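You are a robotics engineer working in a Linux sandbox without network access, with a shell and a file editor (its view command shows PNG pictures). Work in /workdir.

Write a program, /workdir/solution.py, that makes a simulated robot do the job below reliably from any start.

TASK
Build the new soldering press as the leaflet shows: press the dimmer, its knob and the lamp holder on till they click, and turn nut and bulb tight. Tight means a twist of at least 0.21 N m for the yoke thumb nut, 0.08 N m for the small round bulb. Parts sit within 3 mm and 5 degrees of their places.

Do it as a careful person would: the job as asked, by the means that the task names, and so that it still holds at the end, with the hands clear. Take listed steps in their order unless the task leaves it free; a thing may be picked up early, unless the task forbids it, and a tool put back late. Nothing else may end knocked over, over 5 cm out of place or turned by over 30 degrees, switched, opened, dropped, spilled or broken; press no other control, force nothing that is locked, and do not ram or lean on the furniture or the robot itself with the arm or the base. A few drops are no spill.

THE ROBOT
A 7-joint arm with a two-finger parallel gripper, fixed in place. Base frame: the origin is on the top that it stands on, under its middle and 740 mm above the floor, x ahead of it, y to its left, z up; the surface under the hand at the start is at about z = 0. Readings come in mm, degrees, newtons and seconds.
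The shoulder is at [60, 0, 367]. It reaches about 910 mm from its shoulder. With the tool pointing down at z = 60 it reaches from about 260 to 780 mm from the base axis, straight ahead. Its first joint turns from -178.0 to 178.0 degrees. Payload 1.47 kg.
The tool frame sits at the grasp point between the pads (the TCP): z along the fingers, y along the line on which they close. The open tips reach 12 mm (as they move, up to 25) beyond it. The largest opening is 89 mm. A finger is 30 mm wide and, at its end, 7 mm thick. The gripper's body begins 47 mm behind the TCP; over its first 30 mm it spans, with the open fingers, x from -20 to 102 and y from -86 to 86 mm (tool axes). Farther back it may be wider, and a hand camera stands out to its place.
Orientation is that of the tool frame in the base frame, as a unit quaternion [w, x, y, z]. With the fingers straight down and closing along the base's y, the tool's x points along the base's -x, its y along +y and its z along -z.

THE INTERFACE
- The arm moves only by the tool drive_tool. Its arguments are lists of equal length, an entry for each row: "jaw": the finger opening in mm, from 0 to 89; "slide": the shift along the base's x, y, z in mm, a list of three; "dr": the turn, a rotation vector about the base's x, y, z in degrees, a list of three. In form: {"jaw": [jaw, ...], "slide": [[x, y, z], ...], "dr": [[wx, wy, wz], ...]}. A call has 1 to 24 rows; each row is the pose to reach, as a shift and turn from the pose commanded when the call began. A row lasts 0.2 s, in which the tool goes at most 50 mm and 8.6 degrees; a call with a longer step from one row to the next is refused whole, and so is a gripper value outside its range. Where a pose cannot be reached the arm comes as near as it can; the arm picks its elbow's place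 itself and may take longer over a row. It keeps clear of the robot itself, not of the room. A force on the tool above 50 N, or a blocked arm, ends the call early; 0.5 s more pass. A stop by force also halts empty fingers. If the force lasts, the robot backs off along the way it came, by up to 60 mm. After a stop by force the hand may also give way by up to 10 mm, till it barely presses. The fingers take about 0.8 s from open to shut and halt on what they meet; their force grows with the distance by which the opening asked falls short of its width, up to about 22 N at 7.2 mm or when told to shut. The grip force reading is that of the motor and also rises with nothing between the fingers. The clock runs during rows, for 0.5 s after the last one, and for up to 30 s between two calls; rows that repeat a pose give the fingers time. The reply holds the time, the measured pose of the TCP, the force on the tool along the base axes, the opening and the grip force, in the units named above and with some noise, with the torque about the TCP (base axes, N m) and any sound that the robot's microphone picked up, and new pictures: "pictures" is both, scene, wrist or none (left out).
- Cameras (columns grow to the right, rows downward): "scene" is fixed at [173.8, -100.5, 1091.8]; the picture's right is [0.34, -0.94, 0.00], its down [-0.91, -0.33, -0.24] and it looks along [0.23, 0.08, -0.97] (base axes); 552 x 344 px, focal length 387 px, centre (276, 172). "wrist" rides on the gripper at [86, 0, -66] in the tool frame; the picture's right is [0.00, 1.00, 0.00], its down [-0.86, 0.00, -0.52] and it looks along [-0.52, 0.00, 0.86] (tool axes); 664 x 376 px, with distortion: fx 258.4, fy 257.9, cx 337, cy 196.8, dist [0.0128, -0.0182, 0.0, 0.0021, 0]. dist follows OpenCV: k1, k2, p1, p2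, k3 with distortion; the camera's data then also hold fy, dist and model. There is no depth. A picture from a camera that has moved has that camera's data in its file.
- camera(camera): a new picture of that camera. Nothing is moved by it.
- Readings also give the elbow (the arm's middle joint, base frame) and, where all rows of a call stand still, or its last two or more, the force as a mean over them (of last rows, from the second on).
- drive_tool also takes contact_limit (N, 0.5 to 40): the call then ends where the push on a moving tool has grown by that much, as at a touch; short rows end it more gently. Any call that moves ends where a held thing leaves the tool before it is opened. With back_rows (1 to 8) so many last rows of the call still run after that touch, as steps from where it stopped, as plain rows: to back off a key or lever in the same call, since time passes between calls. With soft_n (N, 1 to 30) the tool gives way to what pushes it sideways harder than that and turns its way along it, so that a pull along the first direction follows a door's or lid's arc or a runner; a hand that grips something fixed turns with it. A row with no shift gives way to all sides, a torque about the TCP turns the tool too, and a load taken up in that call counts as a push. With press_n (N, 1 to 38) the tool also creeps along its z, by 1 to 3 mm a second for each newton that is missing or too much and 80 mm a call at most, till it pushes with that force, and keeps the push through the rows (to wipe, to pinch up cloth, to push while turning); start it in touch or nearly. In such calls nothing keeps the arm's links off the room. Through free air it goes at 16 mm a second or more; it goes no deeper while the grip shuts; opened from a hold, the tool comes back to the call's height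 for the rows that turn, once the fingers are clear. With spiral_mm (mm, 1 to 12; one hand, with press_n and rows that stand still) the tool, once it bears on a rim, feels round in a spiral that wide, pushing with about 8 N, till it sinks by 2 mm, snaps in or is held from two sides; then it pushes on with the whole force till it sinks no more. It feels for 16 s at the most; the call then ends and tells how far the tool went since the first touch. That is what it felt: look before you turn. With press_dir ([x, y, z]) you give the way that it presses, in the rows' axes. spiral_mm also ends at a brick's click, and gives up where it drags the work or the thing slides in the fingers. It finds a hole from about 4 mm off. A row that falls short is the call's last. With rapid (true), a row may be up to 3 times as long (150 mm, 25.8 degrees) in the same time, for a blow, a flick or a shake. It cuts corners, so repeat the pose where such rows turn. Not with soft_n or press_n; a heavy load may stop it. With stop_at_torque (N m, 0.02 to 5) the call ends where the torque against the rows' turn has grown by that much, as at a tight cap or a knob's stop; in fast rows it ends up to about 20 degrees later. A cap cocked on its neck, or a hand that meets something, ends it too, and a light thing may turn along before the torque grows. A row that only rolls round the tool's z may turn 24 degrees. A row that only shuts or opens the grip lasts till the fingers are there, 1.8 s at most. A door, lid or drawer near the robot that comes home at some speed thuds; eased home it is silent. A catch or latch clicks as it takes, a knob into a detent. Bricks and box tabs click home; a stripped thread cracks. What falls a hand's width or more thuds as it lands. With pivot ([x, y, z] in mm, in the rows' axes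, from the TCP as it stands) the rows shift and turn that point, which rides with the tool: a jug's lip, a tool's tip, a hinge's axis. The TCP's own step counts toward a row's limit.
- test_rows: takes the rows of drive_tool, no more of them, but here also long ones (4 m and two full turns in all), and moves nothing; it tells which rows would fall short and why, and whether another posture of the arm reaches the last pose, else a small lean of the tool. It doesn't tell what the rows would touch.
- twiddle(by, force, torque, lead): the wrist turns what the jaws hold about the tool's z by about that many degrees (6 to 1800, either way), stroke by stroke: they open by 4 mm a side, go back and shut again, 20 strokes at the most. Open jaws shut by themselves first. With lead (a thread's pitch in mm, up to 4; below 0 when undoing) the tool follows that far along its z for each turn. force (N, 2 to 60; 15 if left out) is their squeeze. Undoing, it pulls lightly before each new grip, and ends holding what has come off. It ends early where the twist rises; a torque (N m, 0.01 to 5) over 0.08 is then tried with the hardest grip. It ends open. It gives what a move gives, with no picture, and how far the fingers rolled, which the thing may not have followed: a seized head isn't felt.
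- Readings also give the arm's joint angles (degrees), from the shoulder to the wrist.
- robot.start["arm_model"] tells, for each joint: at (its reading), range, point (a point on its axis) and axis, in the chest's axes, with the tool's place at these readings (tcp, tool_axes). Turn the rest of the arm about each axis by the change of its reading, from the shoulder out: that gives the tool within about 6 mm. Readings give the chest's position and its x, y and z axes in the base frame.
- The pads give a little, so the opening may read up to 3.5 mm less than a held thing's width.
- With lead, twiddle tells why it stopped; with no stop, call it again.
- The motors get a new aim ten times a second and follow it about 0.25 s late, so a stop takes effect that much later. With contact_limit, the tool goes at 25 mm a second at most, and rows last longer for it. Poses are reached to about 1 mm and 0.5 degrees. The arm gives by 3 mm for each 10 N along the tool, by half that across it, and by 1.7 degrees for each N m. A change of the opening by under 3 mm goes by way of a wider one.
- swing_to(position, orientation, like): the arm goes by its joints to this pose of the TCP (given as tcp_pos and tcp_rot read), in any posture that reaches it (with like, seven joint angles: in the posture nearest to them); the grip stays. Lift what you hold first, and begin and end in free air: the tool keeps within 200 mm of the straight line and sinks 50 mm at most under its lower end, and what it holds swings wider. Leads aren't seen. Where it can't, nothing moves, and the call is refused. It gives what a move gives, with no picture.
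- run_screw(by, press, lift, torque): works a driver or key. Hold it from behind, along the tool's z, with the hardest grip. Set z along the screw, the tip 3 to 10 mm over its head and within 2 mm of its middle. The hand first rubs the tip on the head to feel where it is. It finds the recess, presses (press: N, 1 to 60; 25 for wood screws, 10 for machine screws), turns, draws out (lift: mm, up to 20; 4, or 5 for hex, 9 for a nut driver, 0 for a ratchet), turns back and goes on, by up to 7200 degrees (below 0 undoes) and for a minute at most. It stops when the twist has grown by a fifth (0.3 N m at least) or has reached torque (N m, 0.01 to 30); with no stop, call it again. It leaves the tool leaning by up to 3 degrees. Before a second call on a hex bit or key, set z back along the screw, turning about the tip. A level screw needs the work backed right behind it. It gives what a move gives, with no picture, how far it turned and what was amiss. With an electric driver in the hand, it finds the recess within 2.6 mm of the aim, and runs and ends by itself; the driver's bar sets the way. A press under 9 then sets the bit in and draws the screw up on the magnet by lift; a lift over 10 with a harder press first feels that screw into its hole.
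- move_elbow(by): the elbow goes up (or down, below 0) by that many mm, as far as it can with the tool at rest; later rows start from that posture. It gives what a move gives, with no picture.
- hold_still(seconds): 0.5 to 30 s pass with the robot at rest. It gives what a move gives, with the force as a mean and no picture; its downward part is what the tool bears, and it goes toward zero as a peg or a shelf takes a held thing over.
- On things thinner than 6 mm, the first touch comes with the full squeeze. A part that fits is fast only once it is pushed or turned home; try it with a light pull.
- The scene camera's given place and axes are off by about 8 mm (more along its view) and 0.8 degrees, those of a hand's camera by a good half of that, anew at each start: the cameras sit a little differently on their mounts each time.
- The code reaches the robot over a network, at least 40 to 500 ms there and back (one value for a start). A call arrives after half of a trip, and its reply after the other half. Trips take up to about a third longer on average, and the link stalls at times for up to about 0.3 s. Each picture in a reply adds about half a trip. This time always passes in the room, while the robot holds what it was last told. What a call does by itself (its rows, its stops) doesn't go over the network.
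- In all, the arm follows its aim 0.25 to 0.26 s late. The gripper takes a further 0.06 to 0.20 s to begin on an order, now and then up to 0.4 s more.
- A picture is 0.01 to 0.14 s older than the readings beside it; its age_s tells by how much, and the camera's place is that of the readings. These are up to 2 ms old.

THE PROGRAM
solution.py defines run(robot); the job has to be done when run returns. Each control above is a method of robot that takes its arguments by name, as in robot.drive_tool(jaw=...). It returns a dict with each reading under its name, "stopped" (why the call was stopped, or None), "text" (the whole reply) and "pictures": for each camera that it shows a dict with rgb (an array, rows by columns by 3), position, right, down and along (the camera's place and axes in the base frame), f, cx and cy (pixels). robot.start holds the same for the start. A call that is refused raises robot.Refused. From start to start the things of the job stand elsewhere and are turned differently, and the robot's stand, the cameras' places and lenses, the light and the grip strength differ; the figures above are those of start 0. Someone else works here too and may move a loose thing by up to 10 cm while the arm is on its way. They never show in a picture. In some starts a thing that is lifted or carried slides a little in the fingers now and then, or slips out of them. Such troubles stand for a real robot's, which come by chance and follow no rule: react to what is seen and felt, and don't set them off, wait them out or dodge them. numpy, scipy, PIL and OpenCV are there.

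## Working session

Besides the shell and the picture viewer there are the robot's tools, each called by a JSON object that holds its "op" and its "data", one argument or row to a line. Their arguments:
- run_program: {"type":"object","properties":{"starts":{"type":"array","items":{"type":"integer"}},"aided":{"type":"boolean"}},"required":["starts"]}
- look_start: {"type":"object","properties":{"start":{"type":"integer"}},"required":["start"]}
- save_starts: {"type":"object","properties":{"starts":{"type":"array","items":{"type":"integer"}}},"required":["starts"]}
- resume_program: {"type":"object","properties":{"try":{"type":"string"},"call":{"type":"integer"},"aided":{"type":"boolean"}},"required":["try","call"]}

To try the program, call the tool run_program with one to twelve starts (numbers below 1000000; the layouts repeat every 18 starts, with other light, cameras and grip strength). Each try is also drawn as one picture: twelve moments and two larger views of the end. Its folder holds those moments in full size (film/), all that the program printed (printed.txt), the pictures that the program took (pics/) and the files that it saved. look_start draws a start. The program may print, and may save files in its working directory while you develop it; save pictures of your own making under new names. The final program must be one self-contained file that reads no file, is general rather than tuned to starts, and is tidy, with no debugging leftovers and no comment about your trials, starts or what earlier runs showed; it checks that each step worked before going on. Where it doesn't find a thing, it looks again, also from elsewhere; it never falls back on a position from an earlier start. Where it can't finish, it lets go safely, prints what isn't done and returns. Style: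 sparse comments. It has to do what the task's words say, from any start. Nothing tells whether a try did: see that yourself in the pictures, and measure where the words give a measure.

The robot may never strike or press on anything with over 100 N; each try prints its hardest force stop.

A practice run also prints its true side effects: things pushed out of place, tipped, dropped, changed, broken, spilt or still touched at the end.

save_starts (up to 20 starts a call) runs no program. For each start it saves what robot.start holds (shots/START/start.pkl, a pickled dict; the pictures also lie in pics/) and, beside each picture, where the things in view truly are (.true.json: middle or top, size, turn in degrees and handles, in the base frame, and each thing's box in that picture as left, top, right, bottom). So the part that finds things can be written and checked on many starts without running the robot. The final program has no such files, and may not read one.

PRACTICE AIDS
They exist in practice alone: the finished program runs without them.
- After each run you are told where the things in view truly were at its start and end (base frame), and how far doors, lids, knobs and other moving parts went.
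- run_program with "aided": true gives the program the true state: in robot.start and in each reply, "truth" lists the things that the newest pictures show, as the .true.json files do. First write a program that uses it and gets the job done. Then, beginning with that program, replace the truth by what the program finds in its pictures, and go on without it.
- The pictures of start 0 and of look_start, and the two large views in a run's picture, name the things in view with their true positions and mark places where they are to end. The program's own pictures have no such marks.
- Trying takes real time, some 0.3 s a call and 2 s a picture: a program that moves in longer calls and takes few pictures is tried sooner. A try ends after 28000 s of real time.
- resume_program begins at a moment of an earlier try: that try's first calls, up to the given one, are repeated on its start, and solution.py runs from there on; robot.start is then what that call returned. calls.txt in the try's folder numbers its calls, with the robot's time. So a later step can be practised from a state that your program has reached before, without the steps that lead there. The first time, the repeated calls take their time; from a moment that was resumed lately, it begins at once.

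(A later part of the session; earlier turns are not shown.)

```bash
cd /workdir && wc -l src/*.py dev/*.py && cat dev/build.py dev/wrap.py
```

```text
    92 src/10_geometry.py
   202 src/20_shapes.py
   193 src/30_parts.py
   148 src/40_kinematics.py
   203 src/45_fitting.py
    72 src/47_search.py
   189 src/50_arm.py
   283 src/55_watch.py
   164 src/60_grasp.py
    95 src/65_handle.py
   187 src/68_mount.py
   116 src/70_job.py
     6 dev/allscenes.py
    47 dev/arm0.py
    33 dev/base0.py
    11 dev/build.py
    15 dev/cam.py
    15 dev/crops.py
    92 dev/exp1.py
    28 dev/exp2.py
    11 dev/fk0.py
    15 dev/gripview.py
   233 dev/k.py
    13 dev/leaf.py
    99 dev/lib.py
    12 dev/m1.py
    30 dev/m2.py
    33 dev/m3.py
    37 dev/m4.py
    22 dev/m5.py
    45 dev/measure.py
     8 dev/mont.py
     9 dev/sub.py
    47 dev/survey0.py
    12 dev/t1.py
    20 dev/t10.py
    15 dev/t11.py
    23 dev/t12.py
    16 dev/t13.py
    10 dev/t14.py
    20 dev/t15.py
    16 dev/t16.py
    10 dev/t2.py
     8 dev/t3.py
     9 dev/t4.py
    16 dev/t5.py
    22 dev/t6.py
    16 dev/t7.py
    17 dev/t8.py
    20 dev/t9.py
    67 dev/wrap.py
  3122 total
"""build.py [final] | [resume RUN START STEP] [extra dev file ...]"""
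import sys,glob,pickle,re,ast
args=sys.argv[1:]; files=sorted(glob.glob('/workdir/src/*.py')); tail=''
if args[:1]==['resume']:
    marks=pickle.load(open('/workdir/runs/%03d_start%s/marks.pkl'%(int(args[1]),args[2]),'rb'))
    m=[m for m in marks if (m['kind']=='state' and m['name']==args[3]) or str(m['call'])==args[3]][0]
    tail='RESUME = %r\n'%pickle.dumps(m['state']); print('resume at call',m['call']); args=args[4:]
final='final' in args
extra=[f'/workdir/dev/{a}.py' for a in args if a!='final']+([] if final else ['/workdir/dev/wrap.py'])
text='\n\n\n'.join(open(f).read().strip('\n') for f in files+extra)+'\n'+tail
open('/workdir/solution.py','w').write(text); compile(text,'solution.py','exec'); print(len(text.splitlines()),'lines')


# ---- dev logging
import pickle as _pickle, time as _time, traceback as _tb, os as _os
np.set_printoptions(precision=1, suppress=True, linewidth=250)
_L = None
_marks = []
RESUME = None
def note(*a):
    def f(x):
        if isinstance(x, (float, np.floating)): return '%.1f' % x
        if isinstance(x, tuple): return '(' + ' '.join(f(y) for y in x) + ')'
        if isinstance(x, np.ndarray): return '[' + ' '.join('%.1f' % y for y in x.ravel()) + ']'
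        return str(x)
    print('%d/%.0fs' % (len(_L.log) - 1, _L.t), *[f(x) for x in a])
def keep(kind, **kw):
    _marks.append(dict(kind=kind, call=len(_L.log) - 1, **kw))
def _state(b):
    return dict(mount=b.lens.mount, gain=b.lens.gain, zones=b.zones, aim=b.aim, jaw=b.jaw, done=set(b.done), width=b.width, clicks=b.clicks, lost={n: p.lost_at for n, p in b.parts.items()},
                held=b.held and b.held.name, grasp=b.grasp,
                things={n: (t.parent and t.parent.name, t.local) for n, t in b.things.items()})
def checkpoint(b, name):
    note('=====', name); keep('state', name=name, state=_state(b)); _dump()
def _dump():
    _pickle.dump(_marks, open('marks.pkl', 'wb'))
def restore(b):
    global _B
    _B = b
    if RESUME is None: return False
    s = _pickle.loads(RESUME)
    b.lens.mount, b.lens.gain, b.zones, b.aim, b.jaw, b.done, b.width, b.grasp = (s[k] for k in ('mount', 'gain', 'zones', 'aim', 'jaw', 'done', 'width', 'grasp'))
    b.held = b.things.get(s['held']); b.done = set(b.done); b.clicks = s.get('clicks', 0)
    for n, p in s.get('lost', {}).items(): b.parts[n].lost_at = p
    for n, (p, T) in s['things'].items(): b.things[n].parent, b.things[n].local = b.things.get(p), T
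    return True
class _Logger:
    def __init__(s, robot):
        s._r = robot; s.Refused = robot.Refused; s.start = robot.start; s.log = [('start', {}, s._slim(robot.start))]; s.t = 0
    def _slim(s, r):
        r = dict(r)
        if r.get('pictures'):
            r['pictures'] = {k: dict(p, rgb=cv2.imencode('.png', p['rgb'])[1]) for k, p in r['pictures'].items()}
        return r
    def __getattr__(s, name):
        def f(**kw):
            try: r = getattr(s._r, name)(**kw)
            except s.Refused as e:
                s.log.append((name, kw, str(e))); raise
            s.t = r.get('t', s.t)
            s.log.append((name, kw, s._slim(r)))
            if r.get('heard'): note('HEARD', r['heard'], 'in', name)
            if r.get('stopped') and 'changed by as much' not in r['stopped']: note('STOP', r['stopped'][:90])
            if name == 'camera': keep('picture', state=_state(_B))
            return r
        return f
_run = run
def run(robot):
    global _L
    L = _L = _Logger(robot); t = _time.time(); c = _time.process_time()
    import sys, io
    out, sys.stdout = sys.stdout, open('notes.txt', 'w', buffering=1)
    try: _run(L)
    except Exception: print(_tb.format_exc())
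    finally:
        sys.stdout.close(); sys.stdout = out
        _dump(); _pickle.dump(L.log, open('log.pkl', 'wb')); print('wall %.0f cpu %.0f calls %d' % (_time.time() - t, _time.process_time() - c, len(L.log)))
        print(open('notes.txt').read()[-100:])
```

```bash
cd /workdir && cat src/10_geometry.py src/20_shapes.py src/30_parts.py
```

```text
"""Builds the soldering press. Lengths are in mm, angles in degrees, poses are 4 x 4 matrices."""
from collections import namedtuple
from contextlib import suppress
from functools import cached_property
from itertools import groupby, product

import cv2
import numpy as np
from scipy.spatial.transform import Rotation

X, Y, Z = np.eye(3)


def unit(v):
    v = np.asarray(v, float)
    return v / np.maximum(np.linalg.norm(v, axis=-1, keepdims=True), 1e-9)


def shift(*v):
    T = np.eye(4)
    T[:3, 3] = np.ravel(v)
    return T


def turn(axis, angle=1.0):
    T = np.eye(4)
    T[:3, :3] = cv2.Rodrigues(np.radians(np.asarray(axis, float) * angle))[0]
    return T


def frame(x, y, z, origin=(0, 0, 0)):
    T = shift(origin)
    T[:3, :3] = np.array([x, y, z]).T
    return T


def inv(T):
    out = np.eye(4)
    out[:3, :3] = T[:3, :3].T
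    out[:3, 3] = -T[:3, :3].T @ T[:3, 3]
    return out


def apply(T, points):
    return np.asarray(points, float) @ T[:3, :3].T + T[:3, 3]


def rotvec(T):
    return Rotation.from_matrix(T[..., :3, :3]).as_rotvec(degrees=True)


def about(point, T):
    return shift(point) @ T @ shift(-np.asarray(point, float))


def gap(A, B):
    """Distance and angle between two poses."""
    return np.linalg.norm(A[:3, 3] - B[:3, 3]), np.linalg.norm(rotvec(A @ inv(B)))


def blend(A, B, share):
    T = turn(rotvec(B @ inv(A)), share) @ A
    T[:3, 3] = A[:3, 3] + share * (B[:3, 3] - A[:3, 3])
    return T


def line(A, B, step=20.0, angle=5.0):
    d, a = gap(A, B)
    n = max(1, int(np.ceil(max(d / step, a / angle))))
    return [blend(A, B, (i + 1) / n) for i in range(n)]


def angle_between(a, b):
    return np.degrees(np.arccos(np.clip(unit(a) @ unit(b), -1, 1)))


def swing_onto(a, b):
    """The least turn that takes direction a to direction b."""
    axis = np.cross(a, b)
    if np.linalg.norm(axis) < 1e-9:
        axis = np.cross(a, X if abs(a[0]) < 0.9 else Y)
    return turn(unit(axis), angle_between(a, b))


def heading(T):
    return np.degrees(np.arctan2(T[1, 0], T[0, 0]))


def compass(angle):
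    return np.array([np.cos(np.radians(angle)), np.sin(np.radians(angle)), 0.0])


# ---------------------------------------------------------------- shapes

CORNERS = np.array([(x, y, z) for x in (-1, 1) for y in (-1, 1) for z in (-1, 1)])


def block(x, y, z):
    low, high = np.array([x, y, z], float).T
    return shift((low + high) / 2), (high - low) / 2, False


def post(r, z, x=0.0, y=0.0):
    return shift(x, y, sum(z) / 2), np.array([r, r, (z[1] - z[0]) / 2]), True


def moved(T, blocks, grow=0.0):
    return [(T @ B, half + grow, is_round) for B, half, is_round in blocks]


class Shape:
    """Edges and outlines to look for in pictures, and the blocks that make up the body."""

    def __init__(self, pitch=2.5, cover=1.0):
        self.pitch = pitch
        self.cover = cover  # the share of its outline that an open coil fills
        self.creases = np.zeros((0, 12))  # point, direction, normals of the two faces
        self.flanks = np.zeros((0, 6))  # axis x, y, height, radius, normal's radial and axial part
        self.domes = []
        self.blocks = []
        self.holes = []
        self.coats = {}

    def steps(self, length, least=1):
        n = max(least, int(length / self.pitch + 0.37))
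        return (np.arange(n)[:, None] + 0.5) / n

    def crease(self, *columns):
        self.creases = np.vstack([self.creases, np.hstack(np.broadcast_arrays(*columns))])

    def edge(self, a, b, one, other):
        a, b = np.array(a, float), np.array(b, float)
        self.crease(a + self.steps(np.linalg.norm(b - a)) * (b - a), unit(b - a), one, other)

    def ring(self, r, z, x=0.0, y=0.0, one=(0, 1), other=(0, 1)):
        a = 2 * np.pi * self.steps(2 * np.pi * r, 12)
        out = np.cos(a) * X + np.sin(a) * Y
        self.crease(r * out + (x, y, z), np.cross(Z, out), one[0] * out + one[1] * Z, other[0] * out + other[1] * Z)
        return self

    def bore(self, r, z, x=0.0, y=0.0, ends=(0, 1)):
        self.holes.append(post(r, z, x, y))
        for end in ends:
            self.ring(r, z[end], x, y, (0, 2 * end - 1), (0, 2 * end - 1))
        return self

    def paint(self, colour):
        """Gives this colour to the blocks that have none yet."""
        for i in range(len(self.blocks)):
            self.coats.setdefault(i, colour)
        return self

    @cached_property
    def bounds(self):
        points = np.vstack([self.creases[:, :3]] + [apply(T, CORNERS * half) for T, half, _ in self.blocks])
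        return np.array([points.min(0), points.max(0)])

    @property
    def middle(self):
        return self.bounds.mean(0)

    @cached_property
    def balls(self):
        """Spheres that roughly fill the body."""
        found = []
        for T, half, is_round in self.blocks:
            r = half[0] if is_round and half[2] > half[0] else min(half.min(), 8)
            axes = [np.linspace(r - h, h - r, int(np.ceil(2 * (h - r) / max(r, 6))) + 1) for h in half]
            p = np.stack(np.meshgrid(*axes), -1).reshape(-1, 3)
            if is_round:
                p[:, :2] *= np.minimum(1, (half[0] - r) / (np.hypot(p[:, :1], p[:, 1:2]) + 1e-9))
            found.append(np.column_stack([apply(T, p), np.full(len(p), r)]))
        return np.vstack(found)

    @cached_property
    def spots(self):
        """Points on the painted faces: place, normal, colour."""
        rng, found = np.random.default_rng(0), [np.zeros((0, 9))]
        for i, colour in self.coats.items():
            T, half, is_round = self.blocks[i]
            areas = np.array([half[1] * half[2], half[0] * half[2], half[0] * half[1]])
            n = int(8 * areas.sum() / self.pitch ** 2 / 3) + 1
            normal = np.eye(3)[rng.choice(3, n, p=areas / areas.sum())] * rng.choice((-1, 1), (n, 1))
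            p = np.where(normal, normal * half, rng.uniform(-1, 1, (n, 3)) * np.maximum(half - 1.5, 0))
            if is_round:
                out, side = unit(rng.normal(size=(n, 3)) * (1, 1, 0)), normal[:, 2:] == 0
                p = out * np.where(side, half[0], (half[0] - 1.5) * np.sqrt(rng.random((n, 1)))) + p * Z
                normal = np.where(side, out, normal)
            p = apply(T, p)
            others = self.blocks[:i] + self.blocks[i + 1:] + self.holes
            free = clearance(np.column_stack([p + normal, np.zeros(n)])[:, None], others) > 0.9
            found.append(np.hstack([p, normal @ T[:3, :3].T, np.tile(colour, (n, 1))])[free])
        return np.vstack(found)

    def prism(self, corners, z, foot=True):
        corners = np.column_stack([corners, np.zeros(len(corners))])
        sides = unit(np.cross(np.roll(corners, -1, 0) - corners, Z))
        for i, a in enumerate(corners):
            b = corners[(i + 1) % len(corners)]
            self.edge(a + z[1] * Z, b + z[1] * Z, sides[i], Z)
            if foot:
                self.edge(a + z[0] * Z, b + z[0] * Z, sides[i], -Z)
                self.edge(a + z[0] * Z, a + z[1] * Z, sides[i], sides[i - 1])
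        return self

    def box(self, x, y, z, foot=True):
        self.blocks.append(block(x, y, z))
        return self.prism([(x[0], y[0]), (x[1], y[0]), (x[1], y[1]), (x[0], y[1])], z, foot)

    def tee(self, half_bar, half_depth, half_stem, stem_end, height):
        a, b, c = half_bar, half_depth, half_stem
        side = np.sign(stem_end)
        corners = side * np.array([(-a, -b), (a, -b), (a, b), (c, b), (c, abs(stem_end)), (-c, abs(stem_end)),
                                   (-c, b), (-a, b)])
        self.blocks += [block((-a, a), (-b, b), (0, height)), block((-c, c), sorted((0, stem_end)), (0, height))]
        return self.prism(corners, (0, height))

    def lathe(self, profile, x=0.0, y=0.0, rims=None):
        """A round body from (radius, height) pairs, bottom to top. Its sharp bends, or those named, are edges."""
        p = np.array([(0, profile[0][1])] + list(profile) + [(0, profile[-1][1])], float)
        along = np.diff(p, axis=0)
        normal = unit(along[:, ::-1] * (1, -1))
        for i in range(len(along)):
            if (i and normal[i] @ normal[i - 1] < 0.8) if rims is None else i in rims:
                self.ring(p[i, 0], p[i, 1], x, y, normal[i - 1], normal[i])
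            if along[i, 1] > 0:
                spots = p[i] + self.steps(np.linalg.norm(along[i])) * along[i]
                self.flanks = np.vstack([self.flanks] + [(x, y, z, r, *normal[i]) for r, z in spots])
                self.blocks.append(post(min(p[i:i + 2, 0]), p[i:i + 2, 1], x, y))
        return self

    def dome(self, r, z, lowest):
        self.domes.append((r, z, lowest))
        self.blocks += [post(0.8 * r, (z - 0.6 * r, z + 0.6 * r)), post(0.98 * r, (z - 0.2 * r, z + 0.2 * r))]
        return self

    def add(self, other, T):
        creases = np.hstack([apply(T, other.creases[:, :3])] +
                            [other.creases[:, k:k + 3] @ T[:3, :3].T for k in (3, 6, 9)])
        self.creases = np.vstack([self.creases, creases])
        self.flanks = np.vstack([self.flanks, np.hstack([apply(T, other.flanks[:, :3]), other.flanks[:, 3:]])])
        self.blocks += moved(T, other.blocks)
        return self

    def contour(self, eye):
        """Points on the edges, the directions across them, and which face the eye."""
        c = self.creases
        sight = unit(eye - c[:, :3])
        facing = np.column_stack([(c[:, 6:9] * sight).sum(1), (c[:, 9:] * sight).sum(1)])
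        points, across = [c[:, :3]], [unit(np.cross(c[:, 3:6], sight))]
        shown = [(facing.max(1) > 0.08) & (np.abs((c[:, 3:6] * sight).sum(1)) < 0.95)]
        f = self.flanks
        d = eye - f[:, :3]
        cos = (f[:, 3] - f[:, 5] * d[:, 2] / f[:, 4]) / np.maximum(np.hypot(d[:, 0], d[:, 1]), 1e-6)
        for side in (-1, 1):
            a = (np.arctan2(d[:, 1], d[:, 0]) + side * np.arccos(np.clip(cos, -1, 1)))[:, None]
            out = np.cos(a) * X + np.sin(a) * Y
            points.append(f[:, :3] + f[:, 3:4] * out)
            across.append(f[:, 4:5] * out + f[:, 5:] * Z)
            shown.append((np.abs(cos) < 0.95) & (np.abs(unit(d)[:, 2]) < 0.975))
        for r, z, lowest in self.domes:
            d = eye - z * Z
            lean = r / np.linalg.norm(d)
            a = 2 * np.pi * self.steps(2 * np.pi * r)
            out = apply(swing_onto(Z, d), np.sqrt(1 - lean ** 2) * (np.cos(a) * X + np.sin(a) * Y) + lean * Z)
            points.append(z * Z + r * out)
            across.append(out)
            shown.append(points[-1][:, 2] > lowest)
        return np.vstack(points), np.vstack(across), np.concatenate(shown)


def hidden(points, eye, blocks):
    """Which points have a block between them and the eye."""
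    if not blocks or not len(points):
        return np.zeros(len(points), bool)
    T, half, is_round = (np.array(column) for column in zip(*blocks))
    middle = points.mean(0)
    sight = unit(eye - middle)
    offset = T[:, :3, 3] - middle
    off_line = np.linalg.norm(offset - np.maximum(offset @ sight, 0)[:, None] * sight, axis=1)
    near = off_line < np.linalg.norm(half, axis=1) + np.linalg.norm(points - middle, axis=1).max()
    T, half, is_round = T[near], half[near][:, None], is_round[near]
    p = (points - T[:, None, :3, 3]) @ T[:, :3, :3]
    d = (eye - T[:, None, :3, 3]) @ T[:, :3, :3] - p + 1e-7
    a, b = (-half - p) / d, (half - p) / d
    enter, leave = np.minimum(a, b).max(2), np.maximum(a, b).min(2)
    p, d, r = p[is_round, :, :2], d[is_round, :, :2], half[is_round, :, 0]
    dd, pd = (d * d).sum(2), (p * d).sum(2)
    root = np.sqrt(np.maximum(pd * pd - dd * ((p * p).sum(2) - r * r), 0))
    enter[is_round] = np.maximum(enter[is_round], (-pd - root) / dd)
    leave[is_round] = np.minimum(leave[is_round], (-pd + root) / dd)
    return (np.maximum(enter, 0) + 1e-4 < np.minimum(leave, 1)).any(0)


# ---------------------------------------------------------------- the kit

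YELLOW, STEEL, ALLOY, BRASS = (210, 170, 90), (100, 98, 95), (190, 188, 180), (165, 132, 50)
BRICK, RED, ORANGE, BROWN = (159, 84, 59), (188, 58, 50), (225, 143, 40), (85, 58, 48)
CREAM, WHITE, GREEN, PINE = (225, 214, 193), (226, 219, 206), (85, 154, 97), (215, 165, 107)
BLUED = (50, 54, 68)
PLATE = 20.4


class Thing:
    """Something on the bench. Its place is kept in the frame of what carries it."""

    def __init__(self, name, shape):
        self.name, self.shape = name, shape
        self.parent = self.local = None

    @property
    def pose(self):
        return self.local if self.parent is None else self.parent.pose @ self.local

    @pose.setter
    def pose(self, T):
        self.put(T, self.parent)

    def put(self, T, parent=None):
        self.parent, self.local = parent, T if parent is None else inv(parent.pose) @ T

    @property
    def middle(self):
        return apply(self.pose, self.shape.middle)

    @property
    def blocks(self):
        return [] if self.local is None else moved(self.pose, self.shape.blocks)


class Part(Thing):
    """turns: how many ways round it looks the same, 0 if it is round. lies: the tilts it can come to rest in.

    grips: closing axis, width, middle and half size of the faces that the pads may touch.
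    """

    def __init__(self, name, shape, turns, lies, grips):
        super().__init__(name, shape)
        self.turns, self.grips = turns, grips
        self.spins = np.array([turn(Z, a) for a in range(0, 360, 360 // (turns or 24))])
        self.rests = [self.resting(axis, angle) for axis, angle in [(X, 0)] + lies]
        self.score, self.lost_at = 0.0, None

    def resting(self, axis, angle):
        T = turn(axis, angle)
        heights = list(apply(T, self.shape.creases[:, :3])[:, 2]) + [T[2, 2] * z - r for r, z, _ in self.shape.domes]
        return shift(*-apply(T, self.shape.middle)[:2], -min(heights)) @ T

    def levelled(self, T):
        """The pose without the slight tilt of a fit; a round part that lies has its x level."""
        z = T[:3, 2]
        if z[2] > 0.995 and self.shape.bounds[1, 2] < 100:
            return about(apply(T, self.shape.middle), swing_onto(z, Z)) @ T
        if not self.turns and abs(z[2]) < 0.995:
            x = unit(np.cross(Z, z))
            return frame(x, np.cross(z, x), z, T[:3, 3])
        return T

    def yaws(self, rest, step):
        upright = abs(rest[2, 2]) > 0.999
        return [0] if upright and not self.turns else np.arange(0, 360 / (self.turns if upright else 1), step)


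def base_shape():
    s = Shape(3).box((-110, 110), (-75, 75), (0, PLATE), foot=False).paint(YELLOW)
    for x in (-42, 42):
        s.lathe([(16.7, PLATE), (16.7, 23.5), (10.6, 23.5), (10.6, 56)], x, 12).bore(5.7, (20, 56), x, 12, [1])
    for x, y, a, b, top in ((0, -36, 20.5, 15.5, 27.5), (-80, -34, 15.5, 27.5, 26.3)):
        corners = np.array([(-1, -1), (1, -1), (1, 1), (-1, 1)])
        s.prism(corners * (a + 3, b + 3) + (x, y), (PLATE, top)).prism(corners[::-1] * (a, b) + (x, y), (PLATE, top))
        for k in (-1, 1):
            s.blocks += [block(sorted((x + k * a, x + k * (a + 3))), (y - b - 3, y + b + 3), (20, top)),
                         block((x - a, x + a), sorted((y + k * b, y + k * (b + 3))), (20, top))]
    s.lathe([(18.6, PLATE), (18.6, 31.6)], 82, -36).bore(8.4, (20, 31.6), 82, -36, [1])
    return s.box((-24.7, 24.7), (43.3, 70.7), (PLATE, 200)).lathe([(3.8, 200), (3.8, 230)], 0, 57)


def stand_shape():
    return Shape(3).box((-52, 52), (-130, 130), (0, 30)).lathe([(12, 30), (12, 130)], 0, 100)


def rack_shape():
    return Shape(3).box((-27, 27), (-100, 100), (0, 28)).ring(12.3, 28, 0, -70).ring(8.3, 28).ring(13.3, 28, 0, 70)


def leaflet_shape():
    s, normal = Shape(6), unit((0, -268, 145))
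    corners = np.array([(-210.5, 0, 0), (210.5, 0, 0), (210.5, 145, 268), (-210.5, 145, 268)])
    for a, b in zip(corners, np.roll(corners, -1, 0)):
        s.edge(a, b, normal, normal)
    s.blocks = (moved(turn(X, 61.6), [block((-210, 210), (2, 305), (-8, -0.5))])
                + moved(shift(0, 192, 0) @ turn(X, 105), [block((-210, 210), (0, 230), (0, 40))])
                + [block((-210, 210), (8, 192), (0, 3))])
    return s


def kit():
    anvil = Shape(2).box((-19.6, 19.6), (-14.6, 14.6), (0, 30)).paint(STEEL)
    nest = Shape(2).box((-20, -6.5), (-13, 13), (0, 12)).box((6.5, 20), (-13, 13), (0, 12))
    nest.blocks.append(block((-20, 20), (-13, 13), (0, 9.7)))
    carriage = Shape(3).tee(58, 14, 22, -70, 34).bore(12.3, (0, 34), 0, -48).paint(PINE)
    yoke = Shape(3).tee(56, 13, 16, 60, 12).bore(4.6, (0, 12), 0, 45).paint(ALLOY)
    for k in (-1, 1):
        anvil.lathe([(2.5, 30), (2.5, 36), (1.3, 38)], 14 * k)
        nest.bore(2.8, (0, 12), 14 * k).paint(BRICK)
        nest.edge((-6.5, 13 * k, 9.7), (6.5, 13 * k, 9.7), k * Y, Z)
        nest.edge((-6.5, 13 * k, 0), (6.5, 13 * k, 0), k * Y, -Z)
        carriage.bore(6.3, (0, 34), 42 * k)
        yoke.bore(4.5, (0, 12), 42 * k)
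    dimmer = Shape(2).box((-15, 15), (-27, 27), (0, 20)).paint(CREAM)
    dimmer.box((-10.7, 10.7), (14.5, 24.6), (20, 27.7)).paint(GREEN).lathe([(3, 20), (3, 32)], 0, -11)
    knob = Shape(2).lathe([(11, 0), (11, 16.6), (9.4, 18)]).bore(3.2, (0, 12), ends=[0]).paint(RED)
    holder = Shape(2).lathe([(7, 0), (7, 10.4)]).paint(BRASS)
    holder.lathe([(17.5, 10.4), (17.5, 42)]).bore(13.4, (20, 42), ends=[1]).paint(BROWN)
    bulb = Shape(2).lathe([(10, 0), (12.5, 6), (12.5, 19), (14.6, 21), (16.2, 26), (17.4, 32), (19.5, 38)], rims=[1])
    bulb.dome(22.3, 51.3, 38).paint(WHITE)
    rod = Shape(3).lathe([(6, 0), (6, 180), (4, 180), (4, 193), (2, 197)])
    spacer = Shape(2).lathe([(10.4, 0), (10.4, 26)]).bore(6.5, (0, 26)).paint(WHITE)
    spring = Shape(2, 0.75).lathe([(8.6, 1.2), (8.6, 39.2)]).paint(BLUED)
    nut = Shape(2).lathe([(8, 0), (8, 5), (14.8, 5), (14.8, 16)]).bore(4.4, (0, 16)).paint(BRASS)
    guard = Shape(2).lathe([(11.7, 0), (11.7, 21), (20, 21), (20, 32)]).bore(8.5, (0, 32)).paint(ORANGE)
    iron = Shape(3).lathe([(8, 0), (8, 94), (13, 94), (13, 155), (10.5, 194), (6.5, 194), (6.5, 204)])

    def barrel(width, low, high):
        return [(X, width, (0, 0, (low + high) / 2), (0, 0, (high - low) / 2))]

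    def brick(x, y, z):
        return [(X, x, (0, 0, z / 2), (0, y / 2, z / 2)), (Y, y, (0, 0, z / 2), (x / 2, 0, z / 2))]

    def tee(stem, bar, middle, reach, z):
        return [(X, stem, (0, middle, z / 2), (0, reach, z / 2))] + [
            (Y, bar, (x, 0, z / 2), (16, 0, z / 2)) for x in (-40, 40)]

    side, over = (X, 90), (X, 180)
    parts = [Part('anvil', anvil, 2, [side, (Y, 90), (X, 152)], brick(40, 30, 30)),
             Part('nest', nest, 2, [side, (Y, 90), over], brick(40, 26, 12)),
             Part('dimmer', dimmer, 1, [(Y, 90), (Y, -90), side, (X, -90), (Y, 146), (Y, -146)], brick(30, 54, 20)),
             Part('knob', knob, 0, [side, over], barrel(22, 0, 16.6)),
             Part('holder', holder, 0, [side, over, (X, 45)], barrel(36, 11, 42)),
             Part('bulb', bulb, 0, [(X, 78)], barrel(44.6, 51.3, 51.3)),
             Part('carriage', carriage, 1, [(X, -90)], tee(44, 28, -42, 27, 34)),
             Part('yoke', yoke, 1, [side], tee(32, 26, 37, 23, 12)),
             Part('nut', nut, 0, [side], barrel(29.8, 5, 16)),
             Part('guard', guard, 0, [(X, 69), side, over], barrel(40, 21, 32)),
             Part('iron', iron, 0, [side], barrel(26, 100, 160))]
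    for k in ('left', 'right'):
        parts += [Part(k + ' rod', rod, 0, [side], barrel(12, 90, 180)),
                  Part(k + ' spacer', spacer, 0, [side], barrel(20.8, 0, 26)),
                  Part(k + ' spring', spring, 0, [side], barrel(19, 0, 40))]
    return {part.name: part for part in parts}


STAND_PLACES = {'left rod': (-28, 25, 4), 'right rod': (28, 25, 4), 'left spring': (-28, -40, 30),
                'right spring': (28, -40, 30), 'left spacer': (-28, -100, 30), 'right spacer': (28, -100, 30),
                'iron': (0, 100, 36)}
RACK_PLACES = {'guard': (0, -70, 8), 'holder': (0, 0, 17.6), 'bulb': (0, 70, 8)}


class Step:
    """The part's seat on what carries it, and the heights over the seat at which it can meet a rim.

    A thread has its pitch, the height at which the part is let go onto it, and the torque to reach.
    """

    def __init__(self, part, parent, seat, rims, click=False, slides=False, thread=None):
        self.part, self.parent, self.seat, self.rims = part, parent, shift(seat), rims
        self.click, self.slides, self.thread = click, slides, thread


STEPS = {step.part: step for step in [
    Step('anvil', 'base', (0, -36, PLATE), [7]),
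    Step('nest', 'anvil', (0, 0, 30), [8]),
    Step('dimmer', 'base', (-80, -34, PLATE), [6], click=True),
    Step('knob', 'dimmer', (0, -11, 20), [12], click=True),
    Step('holder', 'base', (82, -36, 21.2), [10.4], click=True),
    Step('bulb', 'holder', (0, 0, 21), [21], thread=(3.6, 12, 0.115)),
    Step('left rod', 'base', (-42, 12, PLATE), [35.6]),
    Step('right rod', 'base', (42, 12, PLATE), [35.6]),
    Step('left spacer', 'left rod', (0, 0, 35.6), [161.4, 144.4], slides=True),
    Step('right spacer', 'right rod', (0, 0, 35.6), [161.4, 144.4], slides=True),
    Step('left spring', 'left rod', (0, 0, 61.6), [135.4, 118.4], slides=True),
    Step('right spring', 'right rod', (0, 0, 61.6), [135.4, 118.4], slides=True),
    Step('carriage', 'base', (0, 12, 122), [95.4, 78.4]),
    Step('yoke', 'base', (0, 12, 200), [30, 17.4]),
    Step('nut', 'base', (0, 57, 212), [18], thread=(1.25, 6, 0.26)),
    Step('guard', 'carriage', (0, -48, 13), [21]),
    Step('iron', 'guard', (0, 0, -62), [94])]}
```

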